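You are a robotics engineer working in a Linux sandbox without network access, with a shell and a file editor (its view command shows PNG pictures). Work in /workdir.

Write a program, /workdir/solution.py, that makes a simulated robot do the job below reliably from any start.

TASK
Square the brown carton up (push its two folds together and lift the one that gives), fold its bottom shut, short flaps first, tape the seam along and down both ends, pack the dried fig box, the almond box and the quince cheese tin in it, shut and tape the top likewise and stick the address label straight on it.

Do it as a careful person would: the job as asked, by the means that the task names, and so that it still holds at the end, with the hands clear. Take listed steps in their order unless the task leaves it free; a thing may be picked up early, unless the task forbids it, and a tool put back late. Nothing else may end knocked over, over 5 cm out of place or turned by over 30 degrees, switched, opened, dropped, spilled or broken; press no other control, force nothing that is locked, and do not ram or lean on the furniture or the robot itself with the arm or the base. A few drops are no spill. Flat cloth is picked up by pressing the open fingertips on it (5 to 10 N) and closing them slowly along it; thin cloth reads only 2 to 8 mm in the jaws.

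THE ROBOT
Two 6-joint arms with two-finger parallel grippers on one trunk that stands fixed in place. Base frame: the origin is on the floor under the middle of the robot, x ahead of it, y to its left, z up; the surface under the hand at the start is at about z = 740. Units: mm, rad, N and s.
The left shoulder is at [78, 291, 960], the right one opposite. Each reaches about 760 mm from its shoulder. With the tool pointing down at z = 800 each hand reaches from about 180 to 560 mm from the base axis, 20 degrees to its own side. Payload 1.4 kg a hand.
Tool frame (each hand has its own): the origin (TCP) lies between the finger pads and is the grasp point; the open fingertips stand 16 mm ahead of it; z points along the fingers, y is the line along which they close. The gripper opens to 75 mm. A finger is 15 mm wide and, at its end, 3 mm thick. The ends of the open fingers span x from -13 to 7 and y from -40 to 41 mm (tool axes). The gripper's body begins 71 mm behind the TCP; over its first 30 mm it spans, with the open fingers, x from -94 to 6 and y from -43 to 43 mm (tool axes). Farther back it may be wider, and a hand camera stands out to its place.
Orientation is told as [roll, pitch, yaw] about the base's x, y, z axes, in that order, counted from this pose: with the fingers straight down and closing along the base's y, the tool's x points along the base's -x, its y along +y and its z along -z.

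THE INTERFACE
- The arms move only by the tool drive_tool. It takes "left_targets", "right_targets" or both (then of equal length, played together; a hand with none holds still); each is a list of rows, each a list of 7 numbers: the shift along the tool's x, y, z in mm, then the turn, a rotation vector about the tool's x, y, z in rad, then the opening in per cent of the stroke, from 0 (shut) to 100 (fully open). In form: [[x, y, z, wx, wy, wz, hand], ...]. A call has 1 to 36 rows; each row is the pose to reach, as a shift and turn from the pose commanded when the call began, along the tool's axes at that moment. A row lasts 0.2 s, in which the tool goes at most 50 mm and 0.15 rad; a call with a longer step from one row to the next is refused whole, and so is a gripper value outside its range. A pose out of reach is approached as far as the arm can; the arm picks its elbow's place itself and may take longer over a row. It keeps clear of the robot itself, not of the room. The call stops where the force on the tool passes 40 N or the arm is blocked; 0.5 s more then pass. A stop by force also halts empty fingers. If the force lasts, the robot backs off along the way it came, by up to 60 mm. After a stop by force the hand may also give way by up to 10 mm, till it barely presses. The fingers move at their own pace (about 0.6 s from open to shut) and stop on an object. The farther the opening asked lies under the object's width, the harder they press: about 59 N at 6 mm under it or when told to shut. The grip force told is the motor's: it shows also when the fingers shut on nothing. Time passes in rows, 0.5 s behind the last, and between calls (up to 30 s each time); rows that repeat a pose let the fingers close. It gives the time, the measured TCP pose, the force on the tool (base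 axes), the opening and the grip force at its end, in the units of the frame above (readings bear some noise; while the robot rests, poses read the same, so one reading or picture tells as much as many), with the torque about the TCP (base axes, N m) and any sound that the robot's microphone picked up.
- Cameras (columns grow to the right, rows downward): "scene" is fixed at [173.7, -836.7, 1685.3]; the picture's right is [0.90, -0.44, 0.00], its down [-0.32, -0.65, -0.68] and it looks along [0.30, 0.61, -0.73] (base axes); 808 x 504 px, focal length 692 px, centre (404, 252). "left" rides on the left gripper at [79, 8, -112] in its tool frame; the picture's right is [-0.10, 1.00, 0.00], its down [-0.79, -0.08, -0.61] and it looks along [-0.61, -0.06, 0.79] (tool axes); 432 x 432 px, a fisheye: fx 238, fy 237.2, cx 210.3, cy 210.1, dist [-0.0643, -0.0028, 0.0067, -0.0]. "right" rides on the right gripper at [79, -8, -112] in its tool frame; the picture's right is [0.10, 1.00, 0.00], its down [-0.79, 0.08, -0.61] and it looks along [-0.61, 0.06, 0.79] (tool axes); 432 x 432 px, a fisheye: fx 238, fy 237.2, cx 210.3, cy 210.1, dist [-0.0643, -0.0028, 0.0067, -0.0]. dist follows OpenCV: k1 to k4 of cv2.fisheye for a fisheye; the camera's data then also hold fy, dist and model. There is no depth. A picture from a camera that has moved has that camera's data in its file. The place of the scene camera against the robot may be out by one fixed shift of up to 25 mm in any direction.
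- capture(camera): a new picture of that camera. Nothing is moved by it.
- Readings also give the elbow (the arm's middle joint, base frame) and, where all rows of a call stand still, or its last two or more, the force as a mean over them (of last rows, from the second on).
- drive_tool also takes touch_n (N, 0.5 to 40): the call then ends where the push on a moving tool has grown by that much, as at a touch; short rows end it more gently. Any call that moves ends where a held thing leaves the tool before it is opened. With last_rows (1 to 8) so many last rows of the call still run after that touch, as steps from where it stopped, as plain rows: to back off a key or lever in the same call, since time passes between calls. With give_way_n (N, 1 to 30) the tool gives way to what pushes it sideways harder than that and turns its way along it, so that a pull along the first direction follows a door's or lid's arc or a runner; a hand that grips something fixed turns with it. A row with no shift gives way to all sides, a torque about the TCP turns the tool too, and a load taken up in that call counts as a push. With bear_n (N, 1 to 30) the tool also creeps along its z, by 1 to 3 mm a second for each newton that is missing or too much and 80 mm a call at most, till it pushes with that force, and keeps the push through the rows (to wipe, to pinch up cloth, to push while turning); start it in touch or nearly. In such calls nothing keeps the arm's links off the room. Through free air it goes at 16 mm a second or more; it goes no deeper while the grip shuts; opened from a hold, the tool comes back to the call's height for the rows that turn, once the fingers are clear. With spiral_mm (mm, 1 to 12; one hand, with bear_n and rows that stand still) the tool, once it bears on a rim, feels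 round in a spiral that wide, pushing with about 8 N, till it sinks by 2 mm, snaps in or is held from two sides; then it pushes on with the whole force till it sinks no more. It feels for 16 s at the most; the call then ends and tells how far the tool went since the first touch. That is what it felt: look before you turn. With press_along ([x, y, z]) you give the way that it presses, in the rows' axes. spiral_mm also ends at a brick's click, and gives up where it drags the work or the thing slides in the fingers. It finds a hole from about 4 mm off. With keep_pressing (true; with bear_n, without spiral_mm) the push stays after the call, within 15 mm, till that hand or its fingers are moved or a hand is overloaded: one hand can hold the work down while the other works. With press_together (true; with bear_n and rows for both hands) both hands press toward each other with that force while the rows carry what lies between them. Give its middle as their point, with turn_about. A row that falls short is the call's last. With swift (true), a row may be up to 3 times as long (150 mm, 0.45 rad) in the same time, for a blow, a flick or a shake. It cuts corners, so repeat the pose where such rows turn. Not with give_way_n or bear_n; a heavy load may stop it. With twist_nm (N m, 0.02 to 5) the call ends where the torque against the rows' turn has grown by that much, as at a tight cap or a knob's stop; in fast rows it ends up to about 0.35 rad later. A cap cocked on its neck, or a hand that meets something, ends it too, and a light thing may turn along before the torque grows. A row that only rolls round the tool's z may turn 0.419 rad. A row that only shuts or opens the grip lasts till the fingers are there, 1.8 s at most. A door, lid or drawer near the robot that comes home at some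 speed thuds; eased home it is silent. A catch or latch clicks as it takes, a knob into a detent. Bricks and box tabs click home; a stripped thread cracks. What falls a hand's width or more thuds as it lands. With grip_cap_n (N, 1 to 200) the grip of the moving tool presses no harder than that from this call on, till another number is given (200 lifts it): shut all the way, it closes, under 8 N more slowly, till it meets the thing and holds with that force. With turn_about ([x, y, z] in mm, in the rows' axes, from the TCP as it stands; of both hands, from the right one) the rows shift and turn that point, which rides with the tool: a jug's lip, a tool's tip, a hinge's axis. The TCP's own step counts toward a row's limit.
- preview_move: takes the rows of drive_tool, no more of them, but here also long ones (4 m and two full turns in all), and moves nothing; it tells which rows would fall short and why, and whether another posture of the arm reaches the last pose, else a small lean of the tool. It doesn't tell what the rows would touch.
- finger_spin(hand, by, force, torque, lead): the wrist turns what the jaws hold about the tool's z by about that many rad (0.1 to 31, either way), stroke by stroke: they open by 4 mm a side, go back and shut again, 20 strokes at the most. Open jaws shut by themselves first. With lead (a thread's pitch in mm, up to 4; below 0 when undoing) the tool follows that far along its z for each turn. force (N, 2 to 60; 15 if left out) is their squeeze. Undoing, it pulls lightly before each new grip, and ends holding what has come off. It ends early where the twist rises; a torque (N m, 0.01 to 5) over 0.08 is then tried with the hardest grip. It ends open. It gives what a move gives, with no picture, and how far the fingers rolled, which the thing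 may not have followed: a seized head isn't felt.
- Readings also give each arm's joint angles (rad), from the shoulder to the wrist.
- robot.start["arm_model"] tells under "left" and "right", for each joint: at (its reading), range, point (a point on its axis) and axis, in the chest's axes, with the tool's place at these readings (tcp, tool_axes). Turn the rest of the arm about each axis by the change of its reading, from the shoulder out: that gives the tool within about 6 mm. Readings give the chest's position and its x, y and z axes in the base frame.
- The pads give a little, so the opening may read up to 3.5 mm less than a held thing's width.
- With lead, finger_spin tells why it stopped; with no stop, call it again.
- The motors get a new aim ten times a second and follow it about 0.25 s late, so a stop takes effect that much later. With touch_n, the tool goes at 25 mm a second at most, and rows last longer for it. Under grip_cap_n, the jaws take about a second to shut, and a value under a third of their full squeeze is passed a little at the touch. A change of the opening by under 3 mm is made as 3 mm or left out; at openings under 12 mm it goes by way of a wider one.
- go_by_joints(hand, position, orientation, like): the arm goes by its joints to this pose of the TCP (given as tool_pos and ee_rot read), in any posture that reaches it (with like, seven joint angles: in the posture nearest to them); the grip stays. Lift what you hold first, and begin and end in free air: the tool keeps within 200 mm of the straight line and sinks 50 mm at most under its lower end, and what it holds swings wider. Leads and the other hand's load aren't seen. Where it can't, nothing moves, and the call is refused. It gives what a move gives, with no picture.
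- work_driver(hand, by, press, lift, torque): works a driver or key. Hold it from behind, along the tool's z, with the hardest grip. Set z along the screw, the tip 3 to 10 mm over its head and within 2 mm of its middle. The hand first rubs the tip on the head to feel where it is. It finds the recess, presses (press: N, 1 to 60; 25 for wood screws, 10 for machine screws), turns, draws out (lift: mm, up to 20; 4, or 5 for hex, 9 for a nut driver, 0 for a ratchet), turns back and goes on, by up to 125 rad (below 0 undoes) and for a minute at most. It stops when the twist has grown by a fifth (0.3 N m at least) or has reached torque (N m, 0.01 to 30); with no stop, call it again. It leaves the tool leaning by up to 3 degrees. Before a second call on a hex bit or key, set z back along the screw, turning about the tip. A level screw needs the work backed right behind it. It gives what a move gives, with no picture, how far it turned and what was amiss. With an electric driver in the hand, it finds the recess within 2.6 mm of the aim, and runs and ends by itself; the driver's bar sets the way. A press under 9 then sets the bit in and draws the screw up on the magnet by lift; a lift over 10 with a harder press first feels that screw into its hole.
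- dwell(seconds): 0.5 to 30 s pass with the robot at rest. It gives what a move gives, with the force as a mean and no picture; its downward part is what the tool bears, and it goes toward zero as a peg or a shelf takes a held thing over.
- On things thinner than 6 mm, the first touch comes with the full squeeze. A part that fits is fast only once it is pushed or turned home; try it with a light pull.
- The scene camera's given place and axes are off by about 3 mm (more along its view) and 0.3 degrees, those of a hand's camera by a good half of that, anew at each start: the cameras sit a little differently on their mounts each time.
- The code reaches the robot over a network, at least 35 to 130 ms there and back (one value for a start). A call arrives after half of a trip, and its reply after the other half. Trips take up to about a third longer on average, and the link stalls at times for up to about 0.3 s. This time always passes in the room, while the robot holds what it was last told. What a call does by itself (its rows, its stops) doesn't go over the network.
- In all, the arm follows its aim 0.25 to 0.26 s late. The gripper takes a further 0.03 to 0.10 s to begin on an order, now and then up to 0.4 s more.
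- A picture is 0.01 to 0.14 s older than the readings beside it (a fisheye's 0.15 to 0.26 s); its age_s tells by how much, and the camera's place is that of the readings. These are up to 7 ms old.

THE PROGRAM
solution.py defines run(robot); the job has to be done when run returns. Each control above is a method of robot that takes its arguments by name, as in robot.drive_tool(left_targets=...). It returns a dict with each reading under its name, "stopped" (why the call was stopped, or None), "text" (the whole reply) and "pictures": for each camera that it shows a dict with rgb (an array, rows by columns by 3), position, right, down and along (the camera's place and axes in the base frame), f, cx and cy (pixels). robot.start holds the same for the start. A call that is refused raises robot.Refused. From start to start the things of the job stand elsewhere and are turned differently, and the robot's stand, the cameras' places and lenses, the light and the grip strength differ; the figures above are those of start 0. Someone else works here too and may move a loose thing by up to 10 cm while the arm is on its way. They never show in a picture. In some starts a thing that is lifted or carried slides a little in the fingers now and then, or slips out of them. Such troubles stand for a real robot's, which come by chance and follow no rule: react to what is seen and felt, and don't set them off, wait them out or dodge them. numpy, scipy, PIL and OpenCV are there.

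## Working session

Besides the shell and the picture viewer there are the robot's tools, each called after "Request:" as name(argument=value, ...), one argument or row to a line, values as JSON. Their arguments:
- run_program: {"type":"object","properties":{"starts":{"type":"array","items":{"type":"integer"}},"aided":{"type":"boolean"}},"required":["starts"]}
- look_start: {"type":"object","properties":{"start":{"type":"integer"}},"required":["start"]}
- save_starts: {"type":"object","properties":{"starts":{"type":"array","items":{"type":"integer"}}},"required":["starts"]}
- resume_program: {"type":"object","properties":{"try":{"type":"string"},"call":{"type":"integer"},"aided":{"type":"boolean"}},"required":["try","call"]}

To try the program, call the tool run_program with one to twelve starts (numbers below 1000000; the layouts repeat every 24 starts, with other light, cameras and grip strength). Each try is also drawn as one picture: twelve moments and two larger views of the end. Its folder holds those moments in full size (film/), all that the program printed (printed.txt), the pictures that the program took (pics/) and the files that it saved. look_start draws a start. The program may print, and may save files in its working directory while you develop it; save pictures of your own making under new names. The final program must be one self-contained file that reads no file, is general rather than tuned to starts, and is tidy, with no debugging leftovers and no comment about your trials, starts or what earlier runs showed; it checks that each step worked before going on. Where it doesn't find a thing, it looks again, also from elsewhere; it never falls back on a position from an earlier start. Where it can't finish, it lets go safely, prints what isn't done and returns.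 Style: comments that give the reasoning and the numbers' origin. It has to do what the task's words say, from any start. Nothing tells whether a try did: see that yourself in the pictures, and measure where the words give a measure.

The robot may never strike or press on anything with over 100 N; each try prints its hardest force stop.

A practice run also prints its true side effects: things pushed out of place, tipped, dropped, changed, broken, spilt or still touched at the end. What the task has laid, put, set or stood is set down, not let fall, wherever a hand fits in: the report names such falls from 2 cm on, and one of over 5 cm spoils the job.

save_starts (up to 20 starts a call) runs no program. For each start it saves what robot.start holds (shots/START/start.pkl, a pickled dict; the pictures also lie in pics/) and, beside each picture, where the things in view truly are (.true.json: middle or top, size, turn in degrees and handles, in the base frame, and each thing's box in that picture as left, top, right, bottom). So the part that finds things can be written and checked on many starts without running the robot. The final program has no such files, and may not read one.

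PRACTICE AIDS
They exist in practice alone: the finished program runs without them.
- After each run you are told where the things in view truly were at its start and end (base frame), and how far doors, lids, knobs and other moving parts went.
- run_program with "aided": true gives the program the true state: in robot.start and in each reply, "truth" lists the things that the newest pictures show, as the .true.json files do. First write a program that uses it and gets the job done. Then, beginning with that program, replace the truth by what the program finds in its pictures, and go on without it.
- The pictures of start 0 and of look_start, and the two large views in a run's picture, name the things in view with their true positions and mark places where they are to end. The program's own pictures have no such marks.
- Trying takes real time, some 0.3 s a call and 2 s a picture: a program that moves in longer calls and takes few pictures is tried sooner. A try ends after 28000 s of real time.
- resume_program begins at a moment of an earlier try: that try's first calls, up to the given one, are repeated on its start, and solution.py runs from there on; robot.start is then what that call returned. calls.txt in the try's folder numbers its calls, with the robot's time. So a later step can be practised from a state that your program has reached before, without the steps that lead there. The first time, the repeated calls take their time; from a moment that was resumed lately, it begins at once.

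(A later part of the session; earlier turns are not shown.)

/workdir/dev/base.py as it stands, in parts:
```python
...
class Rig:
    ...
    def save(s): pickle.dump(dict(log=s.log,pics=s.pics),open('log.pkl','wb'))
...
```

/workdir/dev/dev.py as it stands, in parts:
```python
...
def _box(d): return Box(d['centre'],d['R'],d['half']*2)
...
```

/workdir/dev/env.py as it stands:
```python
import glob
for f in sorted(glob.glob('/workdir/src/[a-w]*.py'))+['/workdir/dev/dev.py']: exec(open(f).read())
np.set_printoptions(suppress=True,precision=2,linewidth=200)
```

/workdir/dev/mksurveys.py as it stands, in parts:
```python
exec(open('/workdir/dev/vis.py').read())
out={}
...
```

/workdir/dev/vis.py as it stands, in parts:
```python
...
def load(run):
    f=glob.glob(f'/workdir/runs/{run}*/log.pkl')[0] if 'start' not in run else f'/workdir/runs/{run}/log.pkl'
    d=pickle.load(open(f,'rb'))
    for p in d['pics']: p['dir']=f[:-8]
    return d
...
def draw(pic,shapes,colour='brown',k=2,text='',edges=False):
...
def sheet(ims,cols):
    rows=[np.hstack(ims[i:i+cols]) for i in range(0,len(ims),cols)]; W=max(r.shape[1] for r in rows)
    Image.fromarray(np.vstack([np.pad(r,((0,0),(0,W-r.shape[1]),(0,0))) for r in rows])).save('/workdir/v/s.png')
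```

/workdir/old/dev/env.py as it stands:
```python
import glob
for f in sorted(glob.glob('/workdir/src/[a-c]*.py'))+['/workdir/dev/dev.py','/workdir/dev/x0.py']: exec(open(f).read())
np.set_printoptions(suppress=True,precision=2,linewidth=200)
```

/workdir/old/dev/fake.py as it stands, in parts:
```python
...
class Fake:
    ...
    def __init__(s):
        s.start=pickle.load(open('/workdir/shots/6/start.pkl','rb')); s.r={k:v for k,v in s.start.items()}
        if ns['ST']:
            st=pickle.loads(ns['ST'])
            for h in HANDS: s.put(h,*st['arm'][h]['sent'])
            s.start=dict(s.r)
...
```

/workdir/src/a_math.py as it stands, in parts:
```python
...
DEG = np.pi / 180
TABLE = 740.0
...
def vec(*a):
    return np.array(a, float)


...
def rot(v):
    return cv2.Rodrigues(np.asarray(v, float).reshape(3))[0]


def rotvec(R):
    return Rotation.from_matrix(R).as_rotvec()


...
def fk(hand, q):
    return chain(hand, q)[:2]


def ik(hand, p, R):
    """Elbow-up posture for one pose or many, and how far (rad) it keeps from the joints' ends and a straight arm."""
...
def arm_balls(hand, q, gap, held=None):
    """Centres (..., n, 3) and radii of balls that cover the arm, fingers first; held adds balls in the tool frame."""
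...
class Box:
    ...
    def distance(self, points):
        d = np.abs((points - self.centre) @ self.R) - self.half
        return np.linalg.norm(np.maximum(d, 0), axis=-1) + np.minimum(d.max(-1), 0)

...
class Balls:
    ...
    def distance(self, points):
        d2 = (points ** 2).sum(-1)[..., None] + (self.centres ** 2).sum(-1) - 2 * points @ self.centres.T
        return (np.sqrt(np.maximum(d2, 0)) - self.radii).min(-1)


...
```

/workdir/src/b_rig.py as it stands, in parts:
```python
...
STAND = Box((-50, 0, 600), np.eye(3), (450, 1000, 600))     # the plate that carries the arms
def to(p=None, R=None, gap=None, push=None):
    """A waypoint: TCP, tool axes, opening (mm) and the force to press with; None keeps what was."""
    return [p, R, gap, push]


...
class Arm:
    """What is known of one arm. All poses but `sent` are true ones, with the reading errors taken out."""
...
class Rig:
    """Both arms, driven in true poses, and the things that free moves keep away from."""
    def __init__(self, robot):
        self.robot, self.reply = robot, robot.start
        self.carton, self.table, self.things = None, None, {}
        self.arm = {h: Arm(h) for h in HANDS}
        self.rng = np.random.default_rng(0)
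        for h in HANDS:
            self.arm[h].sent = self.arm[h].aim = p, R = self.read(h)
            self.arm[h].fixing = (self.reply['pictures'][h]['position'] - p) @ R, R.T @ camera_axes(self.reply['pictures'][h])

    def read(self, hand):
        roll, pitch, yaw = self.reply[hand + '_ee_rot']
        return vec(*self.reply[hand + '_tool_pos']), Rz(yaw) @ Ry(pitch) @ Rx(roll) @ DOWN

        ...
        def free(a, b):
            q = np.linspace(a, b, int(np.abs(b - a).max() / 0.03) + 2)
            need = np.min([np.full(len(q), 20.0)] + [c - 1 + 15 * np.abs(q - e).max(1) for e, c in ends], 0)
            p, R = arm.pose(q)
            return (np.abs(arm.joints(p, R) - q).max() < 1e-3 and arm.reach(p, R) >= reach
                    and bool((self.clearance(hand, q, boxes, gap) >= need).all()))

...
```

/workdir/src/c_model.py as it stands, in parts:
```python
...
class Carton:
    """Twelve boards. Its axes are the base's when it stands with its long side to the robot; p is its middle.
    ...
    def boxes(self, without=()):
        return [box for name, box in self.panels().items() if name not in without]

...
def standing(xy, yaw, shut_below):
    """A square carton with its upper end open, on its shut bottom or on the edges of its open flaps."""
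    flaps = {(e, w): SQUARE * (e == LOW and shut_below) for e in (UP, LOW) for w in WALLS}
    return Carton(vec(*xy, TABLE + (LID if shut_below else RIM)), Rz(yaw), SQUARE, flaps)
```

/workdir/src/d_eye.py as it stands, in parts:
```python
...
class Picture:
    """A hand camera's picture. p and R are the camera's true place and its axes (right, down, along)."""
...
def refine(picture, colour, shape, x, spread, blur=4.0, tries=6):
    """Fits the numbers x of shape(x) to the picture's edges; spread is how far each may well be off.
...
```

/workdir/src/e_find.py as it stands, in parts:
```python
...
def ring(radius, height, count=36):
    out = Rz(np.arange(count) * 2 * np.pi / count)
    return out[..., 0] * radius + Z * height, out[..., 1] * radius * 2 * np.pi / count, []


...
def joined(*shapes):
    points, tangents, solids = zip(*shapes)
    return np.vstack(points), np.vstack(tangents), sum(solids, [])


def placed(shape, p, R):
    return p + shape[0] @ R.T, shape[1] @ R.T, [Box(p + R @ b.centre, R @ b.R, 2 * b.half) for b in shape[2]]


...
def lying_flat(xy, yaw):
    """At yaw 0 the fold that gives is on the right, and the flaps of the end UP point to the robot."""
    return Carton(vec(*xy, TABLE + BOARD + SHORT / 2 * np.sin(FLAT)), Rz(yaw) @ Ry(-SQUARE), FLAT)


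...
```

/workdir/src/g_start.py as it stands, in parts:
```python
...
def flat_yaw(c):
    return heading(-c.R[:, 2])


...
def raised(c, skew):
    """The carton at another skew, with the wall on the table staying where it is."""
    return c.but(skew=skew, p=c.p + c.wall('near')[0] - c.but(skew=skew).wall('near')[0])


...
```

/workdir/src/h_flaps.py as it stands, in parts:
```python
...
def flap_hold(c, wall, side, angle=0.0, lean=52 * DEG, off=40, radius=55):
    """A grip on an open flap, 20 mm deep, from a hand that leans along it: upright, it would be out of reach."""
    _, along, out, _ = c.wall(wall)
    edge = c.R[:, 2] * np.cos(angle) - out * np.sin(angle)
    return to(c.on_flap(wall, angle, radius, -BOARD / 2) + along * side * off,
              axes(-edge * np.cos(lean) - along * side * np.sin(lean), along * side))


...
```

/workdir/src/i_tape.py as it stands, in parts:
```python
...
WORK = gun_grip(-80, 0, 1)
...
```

```bash
cd /workdir && export OMP_NUM_THREADS=1 && cat > dev/s1.py <<'E'
exec(open('/workdir/dev/env.py').read())
S=pickle.load(open('/workdir/dev/surveys.pkl','rb'))
for k,st in S.items():
    st=pickle.loads(st); c=Carton(**st['c']); print(k,c.p.round(),round(flat_yaw(c)/DEG),_box(st['table']).centre[0]-_box(st['table']).half[0])
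arm=Arm('right')
def ways(c,tilt,lean,off,back=48,side=-1):
    goal=standing((430,0),-8*DEG,False)
    start, end = (flap_hold(k, 'far', side, -3 * DEG, lean,off) for k in (c, goal))
    R0 = flap_hold(c, 'far', side, -tilt, lean,off)[1]
    corners = (np.vstack([box.corners() for box in c.boxes()]) - start[0]) @ start[1]
    path = [to(start[0] + c.R[:, 2] * back, R0, 50), to(start[0], R0), to(start[0] + 8 * Z, R0), to(start[0] + 58 * Z, R0)]
    for t in np.linspace(0, 1, 9)[1:]:
        p, R = start[0] + (end[0] - start[0]) * t, R0 @ rot(rotvec(R0.T @ end[1]) * t)
        path.append(to(vec(*p[:2], TABLE + 28 - (corners @ R[2]).min()), R))
    return path + [end, flap_hold(goal, 'far', side, 0, lean,off)]
for x in (440,470,500,530):
  for y in (-160,-120,-80,-40):
    c=raised(lying_flat((x,y),0),82*DEG)
    out=[]
    for tilt,lean,off in product((20,25,30,35),(40,46,52,58,64,70,76),(40,0,70)):
        w=ways(c,tilt*DEG,lean*DEG,off); m=[ik('right',a[0],a[1])[1] for a in w]; out.append((round(min(m),2),tilt,lean,off,int(np.argmin(m))))
    print(x,y,c.p.round(),sorted(out)[-3:],[o for o in out if o[1:4]==(25,52,40)])
E
python3 dev/s1.py 2>&1 | sed 's/np.float64//g'
```

```text
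0 [491. -81. 746.] 0 310.0
1 [384. -78. 746.] 10 190.0
2 [485. -73. 746.] 62 270.0
3 [ 474. -152.  746.] -18 270.0
4 [355. -84. 746.] -15 190.0
5 [ 535. -121.  746.] 32 350.0
6 [ 493. -128.  746.] 0 310.0
7 [413. -51. 746.] -6 250.0
8 [488. -25. 746.] 1 300.0
9 [460. -99. 746.] 0 310.0
10 [ 361. -172.  746.] 6 240.0
13 [441. -96. 746.] -94 250.0
440 -160 [440. -95. 818.] [((-0.04), 35, 76, 40, 0), ((-0.03), 35, 46, 0, 0), ((0.02), 35, 70, 70, 0)] [((-0.24), 25, 52, 40, 0)]
440 -120 [440. -55. 818.] [((0.03), 30, 46, 0, 0), ((0.03), 35, 52, 0, 0), ((0.07), 35, 46, 0, 0)] [((-0.16), 25, 52, 40, 0)]
440 -80 [440. -15. 818.] [((0.14), 30, 46, 0, 11), ((0.14), 35, 46, 0, 11), ((0.14), 35, 52, 0, 0)] [((-0.05), 25, 52, 40, 0)]
440 -40 [440.  25. 818.] [((0.23), 35, 58, 0, 0), ((0.25), 30, 52, 0, 0), ((0.28), 35, 52, 0, 0)] [((0.08), 25, 52, 40, 0)]
470 -160 [470. -95. 818.] [((0.06), 35, 76, 0, 0), ((0.08), 35, 76, 40, 0), ((0.1), 35, 70, 70, 0)] [((-0.14), 25, 52, 40, 0)]
470 -120 [470. -55. 818.] [((0.09), 30, 46, 0, 0), ((0.1), 35, 52, 0, 0), ((0.14), 35, 46, 0, 0)] [((-0.07), 25, 52, 40, 0)]
470 -80 [470. -15. 818.] [((0.18), 30, 52, 0, 0), ((0.18), 35, 58, 0, 0), ((0.21), 35, 52, 0, 0)] [((0.03), 25, 52, 40, 0)]
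470 -40 [470.  25. 818.] [((0.3), 35, 58, 0, 0), ((0.31), 30, 52, 0, 0), ((0.34), 35, 52, 0, 0)] [((0.15), 25, 52, 40, 0)]
500 -160 [500. -95. 818.] [((0.14), 35, 70, 40, 0), ((0.15), 30, 76, 0, 0), ((0.17), 35, 76, 0, 0)] [((-0.03), 25, 52, 40, 0)]
500 -120 [500. -55. 818.] [((0.19), 35, 52, 0, 0), ((0.19), 35, 70, 0, 0), ((0.19), 35, 76, 0, 0)] [((0.03), 25, 52, 40, 0)]
500 -80 [500. -15. 818.] [((0.26), 35, 70, 0, 0), ((0.27), 35, 58, 0, 0), ((0.29), 35, 52, 0, 0)] [((0.12), 25, 52, 40, 0)]
500 -40 [500.  25. 818.] [((0.38), 30, 52, 0, 0), ((0.38), 35, 58, 0, 0), ((0.41), 35, 52, 0, 0)] [((0.23), 25, 52, 40, 0)]
530 -160 [530. -95. 818.] [((0.23), 35, 64, 0, 0), ((0.25), 35, 64, 70, 0), ((0.26), 35, 70, 0, 0)] [((0.08), 25, 52, 40, 0)]
530 -120 [530. -55. 818.] [((0.28), 35, 76, 0, 0), ((0.29), 35, 52, 0, 0), ((0.3), 35, 70, 0, 0)] [((0.13), 25, 52, 40, 0)]
530 -80 [530. -15. 818.] [((0.36), 35, 58, 0, 0), ((0.36), 35, 64, 0, 0), ((0.38), 35, 52, 0, 0)] [((0.21), 25, 52, 40, 0)]
530 -40 [530.  25. 818.] [((0.43), 30, 58, 0, 0), ((0.45), 35, 64, 0, 0), ((0.46), 35, 58, 0, 0)] [((0.31), 25, 52, 40, 0)]
```

```bash
cd /workdir && export OMP_NUM_THREADS=1 && python3 - <<'E' 2>&1 | sed 's/np.float64//g'
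exec(open('/workdir/dev/s1.py').read().split('for x in')[0].replace('print(','(lambda *a:0)('))
for x in (440,470,500,530):
  for y in (-220,-190,-160,-120):
    c=raised(lying_flat((x,y),0),82*DEG)
    out=[]
    for tilt,lean,off in product((0,10,20,25,30),(40,46,52,58,64),(40,0,70)):
        w=ways(c,tilt*DEG,lean*DEG,off,48,1); m=[min(ik('left',a[0],a[1])[1],(STAND.distance(arm_balls('left',ik('left',a[0],a[1])[0],50)[0])-arm_balls('left',ik('left',a[0],a[1])[0],50)[1])[:-13].min()/100) for a in w]; out.append((round(min(m),2),tilt,lean,off,int(np.argmin(m))))
    print(x,y,c.p.round(),sorted(out)[-3:],[o for o in out if o[2:4]==(52,40)])
E
```

```text
440 -220 [ 440. -155.  818.] [((-0.13), 20, 64, 0, 0), ((-0.06), 25, 64, 0, 0), ((-0.01), 30, 64, 0, 11)] [((-0.45), 0, 52, 40, 11), ((-0.45), 10, 52, 40, 11), ((-0.45), 20, 52, 40, 11), ((-0.45), 25, 52, 40, 11), ((-0.45), 30, 52, 40, 11)]
440 -190 [ 440. -125.  818.] [((-0.13), 20, 64, 0, 0), ((-0.06), 25, 64, 0, 0), ((-0.01), 30, 64, 0, 11)] [((-0.45), 0, 52, 40, 11), ((-0.45), 10, 52, 40, 11), ((-0.45), 20, 52, 40, 11), ((-0.45), 25, 52, 40, 11), ((-0.45), 30, 52, 40, 11)]
440 -160 [440. -95. 818.] [((-0.13), 20, 64, 0, 0), ((-0.06), 25, 64, 0, 0), ((-0.01), 30, 64, 0, 11)] [((-0.45), 0, 52, 40, 11), ((-0.45), 10, 52, 40, 11), ((-0.45), 20, 52, 40, 11), ((-0.45), 25, 52, 40, 11), ((-0.45), 30, 52, 40, 11)]
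440 -120 [440. -55. 818.] [((-0.13), 20, 64, 0, 0), ((-0.06), 25, 64, 0, 0), ((-0.01), 30, 64, 0, 11)] [((-0.45), 0, 52, 40, 11), ((-0.45), 10, 52, 40, 11), ((-0.45), 20, 52, 40, 11), ((-0.45), 25, 52, 40, 11), ((-0.45), 30, 52, 40, 11)]
470 -220 [ 470. -155.  818.] [((-0.01), 20, 64, 0, 11), ((-0.01), 25, 64, 0, 11), ((-0.01), 30, 64, 0, 11)] [((-0.45), 0, 52, 40, 11), ((-0.45), 10, 52, 40, 11), ((-0.45), 20, 52, 40, 11), ((-0.45), 25, 52, 40, 11), ((-0.45), 30, 52, 40, 11)]
470 -190 [ 470. -125.  818.] [((-0.01), 20, 64, 0, 11), ((-0.01), 25, 64, 0, 11), ((-0.01), 30, 64, 0, 11)] [((-0.45), 0, 52, 40, 11), ((-0.45), 10, 52, 40, 11), ((-0.45), 20, 52, 40, 11), ((-0.45), 25, 52, 40, 11), ((-0.45), 30, 52, 40, 11)]
470 -160 [470. -95. 818.] [((-0.01), 20, 64, 0, 11), ((-0.01), 25, 64, 0, 11), ((-0.01), 30, 64, 0, 11)] [((-0.45), 0, 52, 40, 11), ((-0.45), 10, 52, 40, 11), ((-0.45), 20, 52, 40, 11), ((-0.45), 25, 52, 40, 11), ((-0.45), 30, 52, 40, 11)]
470 -120 [470. -55. 818.] [((-0.01), 20, 64, 0, 11), ((-0.01), 25, 64, 0, 11), ((-0.01), 30, 64, 0, 11)] [((-0.45), 0, 52, 40, 11), ((-0.45), 10, 52, 40, 11), ((-0.45), 20, 52, 40, 11), ((-0.45), 25, 52, 40, 11), ((-0.45), 30, 52, 40, 11)]
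500 -220 [ 500. -155.  818.] [((-0.01), 20, 64, 0, 11), ((-0.01), 25, 64, 0, 11), ((-0.01), 30, 64, 0, 11)] [((-0.45), 0, 52, 40, 11), ((-0.45), 10, 52, 40, 11), ((-0.45), 20, 52, 40, 11), ((-0.45), 25, 52, 40, 11), ((-0.45), 30, 52, 40, 11)]
500 -190 [ 500. -125.  818.] [((-0.01), 20, 64, 0, 11), ((-0.01), 25, 64, 0, 11), ((-0.01), 30, 64, 0, 11)] [((-0.45), 0, 52, 40, 11), ((-0.45), 10, 52, 40, 11), ((-0.45), 20, 52, 40, 11), ((-0.45), 25, 52, 40, 11), ((-0.45), 30, 52, 40, 11)]
500 -160 [500. -95. 818.] [((-0.01), 20, 64, 0, 11), ((-0.01), 25, 64, 0, 11), ((-0.01), 30, 64, 0, 11)] [((-0.45), 0, 52, 40, 11), ((-0.45), 10, 52, 40, 11), ((-0.45), 20, 52, 40, 11), ((-0.45), 25, 52, 40, 11), ((-0.45), 30, 52, 40, 11)]
500 -120 [500. -55. 818.] [((-0.01), 20, 64, 0, 11), ((-0.01), 25, 64, 0, 11), ((-0.01), 30, 64, 0, 11)] [((-0.45), 0, 52, 40, 11), ((-0.45), 10, 52, 40, 11), ((-0.45), 20, 52, 40, 11), ((-0.45), 25, 52, 40, 11), ((-0.45), 30, 52, 40, 11)]
530 -220 [ 530. -155.  818.] [((-0.01), 20, 64, 0, 11), ((-0.01), 25, 64, 0, 11), ((-0.01), 30, 64, 0, 11)] [((-0.45), 0, 52, 40, 11), ((-0.45), 10, 52, 40, 11), ((-0.45), 20, 52, 40, 11), ((-0.45), 25, 52, 40, 11), ((-0.45), 30, 52, 40, 11)]
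530 -190 [ 530. -125.  818.] [((-0.01), 20, 64, 0, 11), ((-0.01), 25, 64, 0, 11), ((-0.01), 30, 64, 0, 11)] [((-0.45), 0, 52, 40, 11), ((-0.45), 10, 52, 40, 11), ((-0.45), 20, 52, 40, 11), ((-0.45), 25, 52, 40, 11), ((-0.45), 30, 52, 40, 11)]
530 -160 [530. -95. 818.] [((-0.01), 20, 64, 0, 11), ((-0.01), 25, 64, 0, 11), ((-0.01), 30, 64, 0, 11)] [((-0.45), 0, 52, 40, 11), ((-0.45), 10, 52, 40, 11), ((-0.45), 20, 52, 40, 11), ((-0.45), 25, 52, 40, 11), ((-0.45), 30, 52, 40, 11)]
530 -120 [530. -55. 818.] [((-0.01), 20, 64, 0, 11), ((-0.01), 25, 64, 0, 11), ((-0.01), 30, 64, 0, 11)] [((-0.45), 0, 52, 40, 11), ((-0.45), 10, 52, 40, 11), ((-0.45), 20, 52, 40, 11), ((-0.45), 25, 52, 40, 11), ((-0.45), 30, 52, 40, 11)]
```

```bash
cd /workdir && grep -n "arc\|down \|squeezed\|straddle\|long \|creased\|crease \|overbend" runs/057*/log.txt | cut -c1-170 | head -60; ls runs/057*/ runs/057*/pics | head -30
```

```text
10:down     t=583 l spot [459. -18. 779.] err [-1.8  0.3 -0.9] [ 0.2 -0.3 -0.1] F [0.5 0.1 0.2] w 51.8
22:down     t=613 l spot [407.  -5. 774.] err [-0.2 -0.6  2.8] [-0.  -0.2 -0.1] F [ 2.  -1.2  0.3] w 49.7
37:down     t=670 r spot [425. -78. 784.] err [1.4 1.2 2.2] [ 0.2 -0.2 -0.1] F [ 0.1 -0.4  0.8] w 50.6
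43:crease right right 1 [14.  6.] [1, 0]
45:arc 0    t=688 r spot [ 461. -213.  927.] err [-1.7 -0.4  1.7] [0.1 0.2 0.5] F [ 0.3  0.2 11. ] w 0.0
46:arc 14   t=690 r spot [ 457. -195.  925.] err [-1.9 -0.5  2.1] [-0.1  0.3  0. ] F [ 2.3 -0.4 10.6] w 0.0
47:arc 28   t=692 r spot [ 453. -172.  916.] err [-3.   5.5 -1.1] [0.8 0.6 0.5] F [0.7 0.  8.4] w 0.0
48:arc 90   t=696 r spot [ 446. -138.  848.] err [-2.3 -1.5 -3.4] [-0.2  0.7  0.1] F [ 1.2 -0.4  4.1] w 0.0
49:creased  t=696 r spot [ 446. -138.  848.] err [-2.3 -1.5 -3.4] [-0.2  0.7  0.1] F [ 1.2 -0.4  4.1] w 0.0
50:   [29 creased] c=[ 447 -105  797] yaw 7.5 skew 93 UP n0 l0 f-1 r96 LOW n? l90 f90 r?
52:overbend right right 1 [0.06981317007977318, -40]
54:down     t=708 r spot [ 419. -201.  820.] err [ 0.4 -0.4  5.8] [-0.3 -0.5 -0.1] F [ 1.2 -1.6  6.2] w 42.4
56:squeezed t=711 r spot [ 420. -207.  818.] err [-0.3  1.5  3.7] [ 0.1 -0.1  0.1] F [1.4 1.6 4.3] w 22.7
58:   [33 squeezed] c=[ 447 -104  797] yaw 7.8 skew 93 UP n0 l0 f-1 r149 LOW n? l90 f90 r?
60:crease left left 1 [14.  0.] [1, 0]
62:arc 0    t=744 l spot [428.   6. 921.] err [-3.   2.9 -3.7] [ 0.5  0.5 -0.3] F [-2.5  2.6  5.3] w 0.0
63:arc 14   t=746 l spot [432.  -9. 920.] err [-3.2  4.9 -3.1] [1.2 0.9 0. ] F [0.7 0.4 7.9] w 0.0
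64:arc 28   t=747 l spot [435. -28. 913.] err [-3.3  3.1 -3.7] [ 0.6  0.6 -0.2] F [-5.3  5.9  6.8] w 0.0
65:arc 90   t=752 l spot [441. -66. 846.] err [-4.3  6.  -5.1] [ 1.1  0.8 -0.2] F [-0.8  1.3  3.7] w 0.0
66:creased  t=752 l spot [441. -66. 846.] err [-4.3  6.  -5.1] [ 1.1  0.8 -0.2] F [-0.8  1.3  3.7] w 0.0
67:   [36 creased] c=[ 447 -104  797] yaw 8.0 skew 93 UP n0 l95 f-1 r91 LOW n? l? f? r90
69:overbend left left 1 [0.06981317007977318, -40]
71:down     t=764 l spot [397. -21. 824.] err [1.7 1.2 9.4] [-0.7 -1.   0.4] F [0.  2.  5.8] w 42.4
74:squeezed t=766 l spot [395. -15. 822.] err [ 1.5  2.2 -3.8] [-0.3 -1.  -0.2] F [ 2.8 -3.2  3.1] w 21.8
76:   [40 squeezed] c=[ 447 -105  797] yaw 8.0 skew 93 UP n0 l145 f-1 r90 LOW n? l? f? r?
79:long far [(0.95, 1, 75, 85, 75, 'left'), (-333.33, -1, 60, 70, 85, 'right')]
81:long     t=811 l spot [446.  -9. 863.] err [-7.3  5.3 -5.6] [0.4 0.8 0.5] F [ 3.  -1.8  7.9] w 2.8
84:crease near right 1 [14.  0.] [1, 0]
86:arc 0    t=845 r spot [ 367. -114.  930.] err [ 1.5 -0.5  2.1] [-0.4 -0.2 -0.2] F [ 0.  -0.3 12.1] w 0.0
87:arc 14   t=847 r spot [ 382. -111.  929.] err [-1.1 -0.   2.7] [-0.1  0.4 -0.1] F [-5.2 -0.2  8.8] w 0.0
88:arc 28   t=848 r spot [ 401. -108.  922.] err [1.6 0.3 2.2] [ 0.2 -0.1  0.1] F [-0.9  0.8 11. ] w 0.0
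89:arc 90   t=853 r spot [ 443. -101.  859.] err [1.6 0.8 4.1] [0.4 0.  0.1] F [-1.4 -0.8  7.1] w 0.0
90:creased  t=853 r spot [ 443. -101.  859.] err [1.6 0.8 4.1] [0.4 0.  0.1] F [-1.4 -0.8  7.1] w 0.0
91:   [46 creased] c=[442 -99 797] yaw 8.6 skew 93 UP n90 l90 f42 r90 LOW n? l90 f90 r?
94:straddle 1 50 [30.  0.]
95:   [48 straddle] c=[442 -98 797] yaw 8.6 skew 93 UP n47 l90 f42 r90 LOW n? l90 f? r90
96:straddle t=868 l spot [430. -46. 849.] err [-5.3  3.  -5.6] [ 1.4  0.9 -0.3] F [ 2.2 -0.5 16.1] w 39.5
142:== mark down call 467 t=960
runs/057_start6/:
calls.txt
film
film.png
log.pkl
log.txt
pics
printed.txt
solution.py

runs/057_start6/pics:
289_scene.json
289_scene.png
307_left.json
307_left.png
313_left.json
313_left.png
318_left.json
318_left.png
323_left.json
323_left.png
326_left.json
326_left.png
328_left.json
328_left.png
332_left.json
332_left.png
333_scene.json
333_scene.png
336_left.json
```

```bash
cd /workdir && ls runs/057*/pics | grep png | tr '\n' ' '; ls runs/052*/pics | grep png | tr '\n' ' '; sed -n 97,150p runs/057*/log.txt | cut -c1-170
```

```text
289_scene.png 307_left.png 313_left.png 318_left.png 323_left.png 326_left.png 328_left.png 332_left.png 333_scene.png 336_left.png 337_scene.png 340_left.png 344_left.png 347_left.png 349_left.png 353_left.png 354_scene.png 357_left.png 358_scene.png 361_left.png 367_left.png 372_right.png 377_right.png 380_right.png 382_right.png 386_right.png 387_scene.png 390_right.png 391_scene.png 395_right.png 401_scene.png 403_right.png 406_right.png 408_right.png 410_right.png 414_right.png 418_left.png 424_scene.png 426_left.png 429_left.png 431_left.png 433_left.png 436_left.png 440_left.png 446_left.png 451_left.png 457_right.png 463_scene.png 465_right.png 469_left.png 472_left.png 473_right.png 480_right.png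 484_right.png 494_right.png 505_scene.png 510_scene.png 520_scene.png 521_right.png 526_scene.png 102_scene.png 107_left.png 114_left.png 118_left.png 125_left.png 131_left.png 137_right.png 140_scene.png 142_right.png 146_left.png 150_left.png 156_right.png 163_right.png 171_right.png 175_right.png 185_right.png 199_scene.png 204_scene.png 214_scene.png 215_right.png 220_scene.png 223_right.png 233_left.png 239_left.png 244_right.png    [49 shut] c=[441 -98 797] yaw 8.9 skew 93 UP n90 l90 f90 r90 LOW n? l90 f? r?
== mark shut call 419 t=868
in hand: centre [-1. -4.  1.] handle [-1. -4. -1.] 1
== mark gun call 427 t=882
   [52 ready] c=[441 -98 797] yaw 9.0 skew 93 UP n90 l90 f90 r90 LOW n? l90 f? r?
near   t=892 at [-126.     1.7  -55.9] err [-0.9  1.7 -0.9] feel [ 0.4 -0.8 -1.2] trim [0. 0. 0.]
press  t=894 at [-109.2   -1.4  -51.9] err [ 2.9 -1.4  3.1] feel [ 5.6 -1.8 -2. ] trim [ 0. -1.  1.]
   >> #434 t=896 heard : rip
up     t=896 at [-108.2   -2.6  -27. ] err [ 3.9 -2.6  3. ] feel [ 5.5 -0.2 -0. ] trim [ 0. -0. -2.]
up     t=897 at [-107.2   -2.   -10.2] err [ 5.9 -2.   1.8] feel [4.1 1.  0.5] trim [ 0.  2. -4.]
up     t=899 at [-111.5   -1.1   -1.8] err [ 3.6 -1.1  2.2] feel [ 1.9 -0.5 -0.9] trim [ 0.  3. -6.]
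edge   t=900 at [-113.6    0.9    0.1] err [-2.1  0.9 -2.9] feel [2.1 1.  0.2] trim [ 0.  4. -7.]
edge   t=901 at [-112.1    0.3    5.1] err [-4.7  0.3 -1.9] feel [ 2.5 -0.5 -1.1] trim [ 0.  4. -7.]
edge   t=902 at [-92.9  -4.   17.5] err [10.6 -4.   6.5] feel [ 1.3 -0.5 -1.5] trim [ 0.  3. -7.]
   [53 edge] c=[441 -98 797] yaw 8.9 skew 93 UP n90 l90 f90 r90 LOW n? l90 f? r?
top    t=904 at [-79.    6.2  16.8] err [10.9  6.2  4.3] feel [ 0.6 -0.3 -3.2] trim [0. 6. 0.]
   >> #442 t=906 heard : snap, rip
top    t=906 at [-75.9   2.6  15.5] err [-2.3  2.6  3. ] feel [ 0.8 -1.1 -7.4] trim [-9.  2.  0.]
top    t=907 at [-56.9  -2.1  15.3] err [-3.3 -2.1  2.8] feel [ 0.6  0.6 -5.8] trim [-7. -1.  0.]
top    t=909 at [-29.5  -0.5  15.3] err [-0.9 -0.5  2.8] feel [ 0.8  1.2 -5.5] trim [-4.  1.  0.]
top    t=922 at [ 1.7 -0.8 14.7] err [ 1.7 -0.8  2.2] feel [ 0.6  0.8 -6. ] trim [-4.  2.  0.]
   >> #448 t=926 heard : snap, rip
top    t=926 at [30.6  3.2 12.2] err [-4.4  3.2 -0.3] feel [ 0.8 -0.1 -5.9] trim [-5.  2.  0.]
   >> #449 t=931 heard : rip, rip
top    t=931 at [63.2  2.2 10.6] err [-1.8  2.2 -1.9] feel [ 0.9 -0.2 -4.4] trim [-1. -0.  0.]
top    t=937 at [97.  -1.5  9.4] err [ 2.4 -1.5 -3.1] feel [ 0.7 -0.2 -3.9] trim [ 0. -2.  0.]
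   [54 top] c=[441 -98 797] yaw 8.9 skew 93 UP n90 l90 f90 r90 LOW n? l? f? r?
beside 1 10 [-16.   0.  40.]
   >> #455 t=947 left hand out of reach, approached as far as the arm can : row 7 (row 7: the arm would meet the other arm; short by 6.0 mm and 0.017 rad)
beside   t=947 l spot [385. -95. 852.] err [-13.5  14.3 -54.4] [-1.7 -1.   0.4] F [-2.1  3.1 13.2] w 0.0
   [55 beside] c=[441 -98 797] yaw 8.9 skew 93 UP n90 l90 f90 r90 LOW n? l? f? r?
== mark end call 456 t=947
   >> #457 t=948 right hand out of reach, approached as far as the arm can : row 1 (row 1: the arm would meet the other arm; short by 9.0 mm and 0.035 rad)
top    t=948 at [97.7 -1.9  9.3] err [-2.9 -1.9 -3.2] feel [ 0.7  0.1 -3.1] trim [-2. -1.  0.]
edge   t=950 at [108.5  -1.3  10.3] err [ 1.9 -1.3  0.9] feel [ 0.7  0.3 -1.8] trim [0. 1. 0.]
edge   t=951 at [116.7  -0.3   6. ] err [ 5.1 -0.3 -1.3] feel [ 0.  -0.  -1.6] trim [0. 2. 0.]
edge   t=952 at [121.9  -0.4  -0.9] err [ 5.3 -0.4 -6.2] feel [ 0.1  0.1 -1.1] trim [0. 2. 0.]
edge   t=954 at [125.3   0.7  -4.4] err [ 3.7  0.7 -7.7] feel [ 0.4  0.2 -0.8] trim [0. 2. 0.]
wall   t=955 at [123.2   1.   -7.4] err [5.6 1.  0.6] feel [-1.4 -0.3 -0.2] trim [0. 2. 0.]
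wall   t=957 at [122.7  -2.9 -20.8] err [ 6.1 -2.9  1.2] feel [-2.3  0.3 -0.5] trim [ 0.  1. -0.]
wall   t=958 at [121.   -3.2 -25.4] err [ 6.9 -3.2  4.6] feel [-4.8  0.6 -0.7] trim [ 0.  3. -1.]
   >> #465 t=960 the right forearm leant on something, up to 6 N : 
wall   t=960 at [119.1  -3.8 -49.4] err [ 5.5 -3.8  5.6] feel [-4.5  0.7 -0.7] trim [ 0.  6. -5.]
   [56 wall] c=[442 -99 797] yaw 8.7 skew 93 UP n90 l90 f90 r90 LOW n? l? f? r?
   [57 wall] c=[442 -99 797] yaw 8.7 skew 93 UP n90 l90 f90 r90 LOW n? l? f? r?
== mark down call 467 t=960
   >> #468 t=962 the right forearm leant on something, up to 5 N : 
off    t=962 at [127.8   3.6 -58. ] err [-5.3  3.6 -3. ] feel [2.1 1.4 0.1] trim [  0.   9. -10.]
   >> #471 t=974 the right forearm leant on something, up to 7 N : 
   >> #471 t=974 heard : snap, rip
cut    t=974 at [133.6   8.  -67.9] err [ -2.5   8.  -12.9] feel [-0.   1.1  1.2] trim [  0.   9. -10.]
   [58 cut] c=[ 442 -102  797] yaw 8.6 skew 93 UP n90 l90 f90 r90 LOW n? l? f? r?
   >> #473 t=979 heard : snap
== mark taped call 478 t=988
```

```bash
cd /workdir && python3 - <<'E'
from PIL import Image
import numpy as np,cv2
r='runs/057_start6/pics/'
f=[r+'473_right.png',r+'480_right.png',r+'484_right.png',r+'494_right.png',r+'521_right.png','runs/052_start6/pics/171_right.png']
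ims=[cv2.resize(np.array(Image.open(x).convert('RGB')),None,fx=1.4,fy=1.4,interpolation=cv2.INTER_CUBIC) for x in f]
Image.fromarray(np.vstack([np.hstack(ims[:3]),np.hstack(ims[3:])])).save('v/s.png')
E
```

```text
(no output)
```

View /workdir/v/s.png

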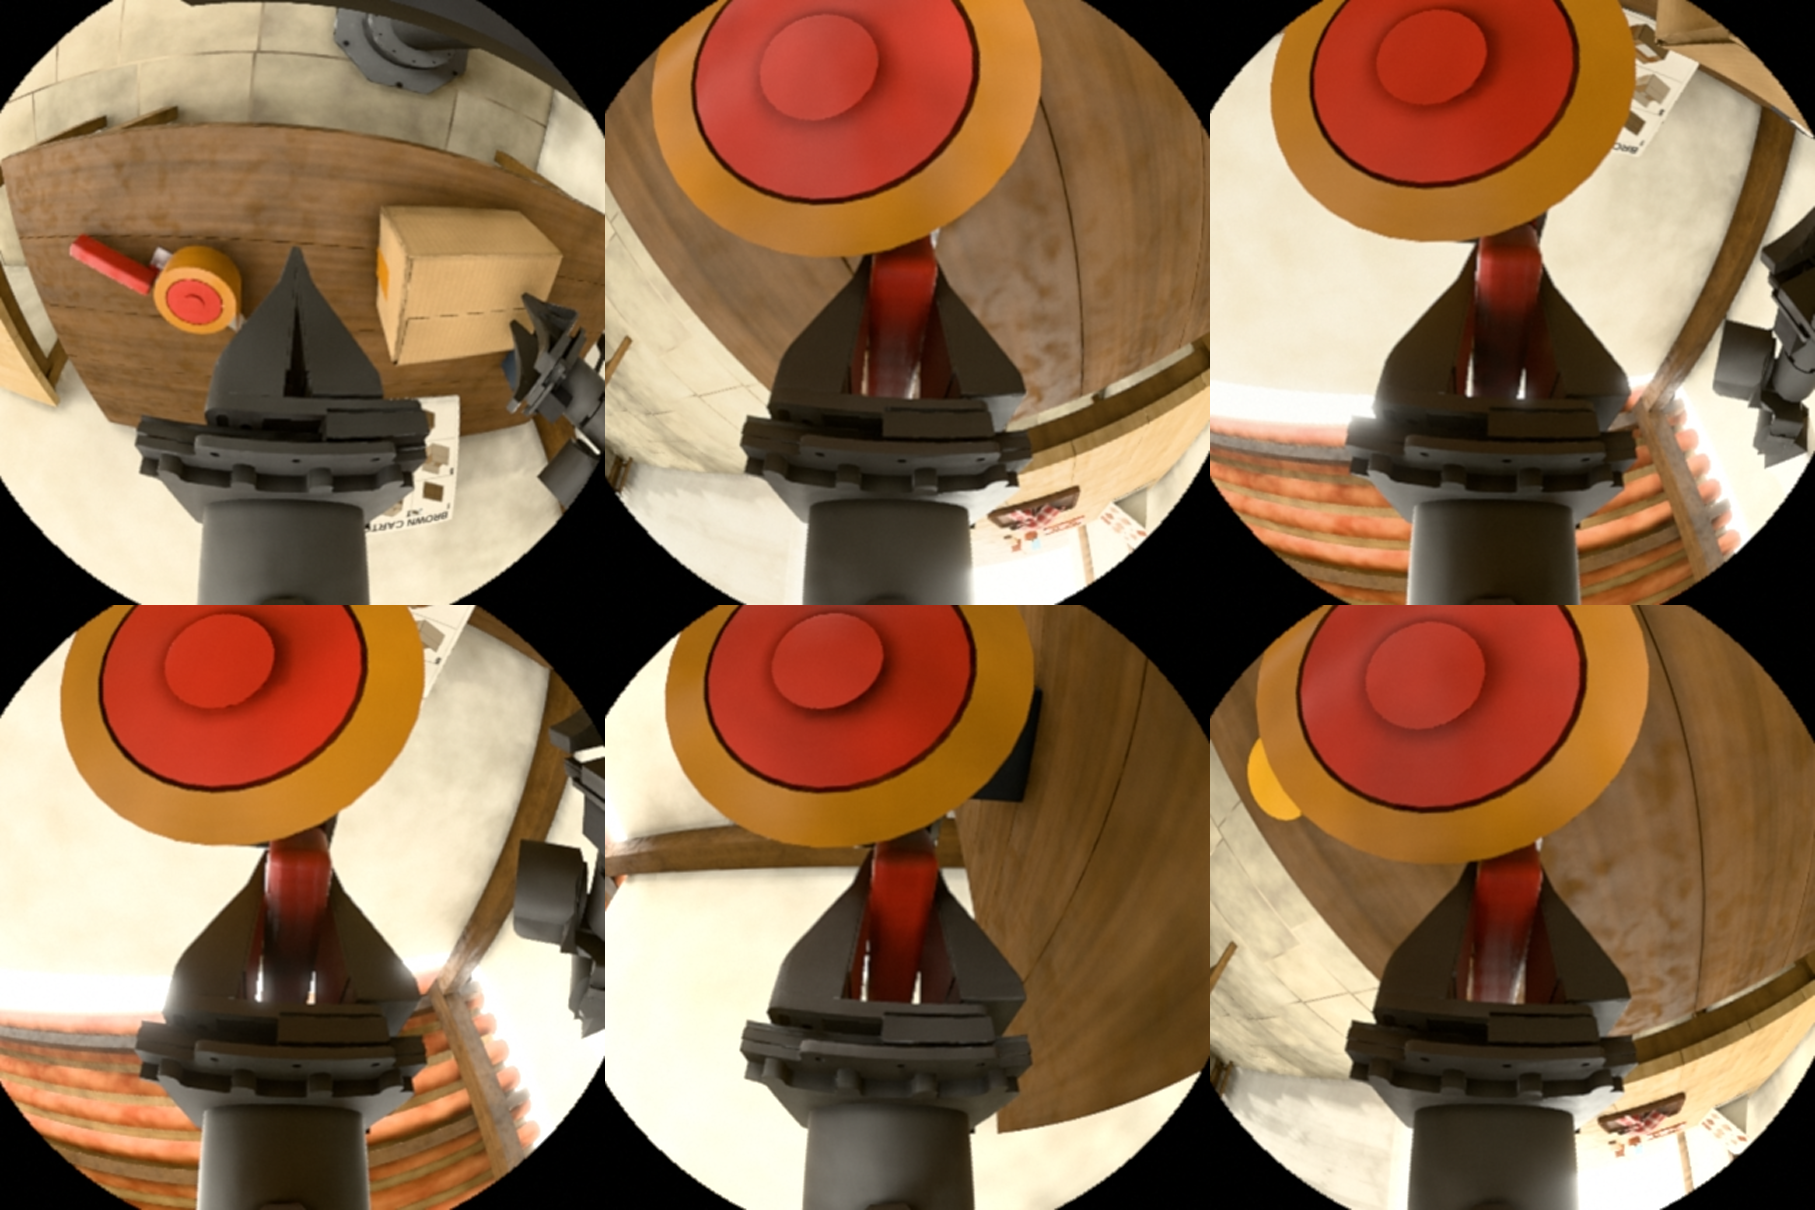

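```bash
cd /workdir && export OMP_NUM_THREADS=1 && cat > dev/s2.py <<'E'
exec(open('/workdir/dev/vis.py').read())
import json
st=pickle.load(open('/workdir/shots/6/start.pkl','rb'))
class Rb: start=st
g=Rig(Rb); arm=g.arm['right']
def pic(f):
    d=json.load(open(f.replace('.png','.json'))); d={**st['pictures']['right'],'rgb':np.array(Image.open(f).convert('RGB'))}
    P=Picture(d,arm,vec(.5,.3,1.5,1.3,1.5,.5),(np.zeros((1,3)),np.zeros(1))); P.free[195:,150:290]=False; return P
r='/workdir/runs/057_start6/pics/'
F=[r+'480_right.png',r+'484_right.png',r+'494_right.png',r+'521_right.png']+['/workdir/runs/052_start6/pics/%d_right.png'%n for n in(171,175,185,215,223)]
P=[pic(f) for f in F]; p,R=fk('right',P[0].reading)
def shape(x,rad):
    G=R@rot(vec(x[3],x[4],0))@WORK[1].T
    return placed(joined(*[ring(a,b,90) for a,b in rad]),p+R@x[:3]-G@WORK[0],G)
ims=[]
for rad in ([(55,25),(38.7,25),(37.5,25)],):
  for f,q in zip(F,P):
    fit=refine(q,'brown',lambda x:shape(x,rad[:2]),np.zeros(5),[6,2,6,.02,.1],12,12)
    fit=refine(q,'brown',lambda x:shape(x,[(55+x[5],25),(38.7,25),(37.5+x[6],25)]),np.r_[fit.x,0,0],[6,2,6,.02,.1,1,.5],3,12)
    print(f[-30:],fit.x[:3].round(1),(fit.x[3:5]/DEG).round(1),fit.x[5:].round(2),'m',round(fit.matched),round(fit.share,2),'sd',np.sqrt(np.diag(fit.covariance)).round(3))
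    x=fit.x; ims.append(draw(q,[shape(x,[(55+x[5],25),(38.7,25),(37.5+x[6],25)])],k=2,edges=False)[:420])
sheet(ims[:4],2)
E
python3 dev/s2.py
```

```text
/057_start6/pics/480_right.png [ 2.6 -2.7 -0.5] [-0.1 -1.6] [0.37 1.07] m 171 1.0 sd [0.24 0.18 1.47 0.01 0.02 0.26 0.15]
/057_start6/pics/484_right.png [ 3.4 -2.7  0.2] [ 0.2 -6.6] [0.04 1.07] m 172 0.99 sd [0.23 0.17 1.67 0.01 0.02 0.26 0.15]
/057_start6/pics/494_right.png [ 3.8 -3.1  0. ] [-0.3 -6.6] [0.07 1.07] m 168 0.98 sd [0.23 0.17 1.63 0.01 0.02 0.25 0.15]
/057_start6/pics/521_right.png [ 4.  -2.2 -0.3] [-0.4 -6.1] [0.34 1.06] m 168 0.98 sd [0.26 0.18 1.71 0.01 0.02 0.27 0.15]
/052_start6/pics/171_right.png [ 2.3 -2.2  0.7] [-0.  -0.3] [0.32 1.07] m 173 1.0 sd [0.25 0.18 1.45 0.01 0.02 0.26 0.15]
/052_start6/pics/175_right.png [ 5.  -2.6  1. ] [ 0.2 -2.9] [0.05 1.07] m 167 0.99 sd [0.27 0.19 1.61 0.01 0.02 0.26 0.15]
/052_start6/pics/185_right.png [ 5.  -3.2  1.1] [ 0.  -2.8] [0.1  1.07] m 168 0.99 sd [0.27 0.19 1.58 0.01 0.02 0.26 0.15]
/052_start6/pics/215_right.png [ 4.7 -2.9 -0.7] [-0.1 -4. ] [0.05 1.07] m 166 0.98 sd [0.27 0.18 1.62 0.01 0.02 0.27 0.15]
/052_start6/pics/223_right.png [ 4.9 -2.6 -0.4] [-0.6 -3.5] [0.23 1.06] m 163 0.98 sd [0.26 0.18 1.59 0.01 0.02 0.27 0.15]
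```

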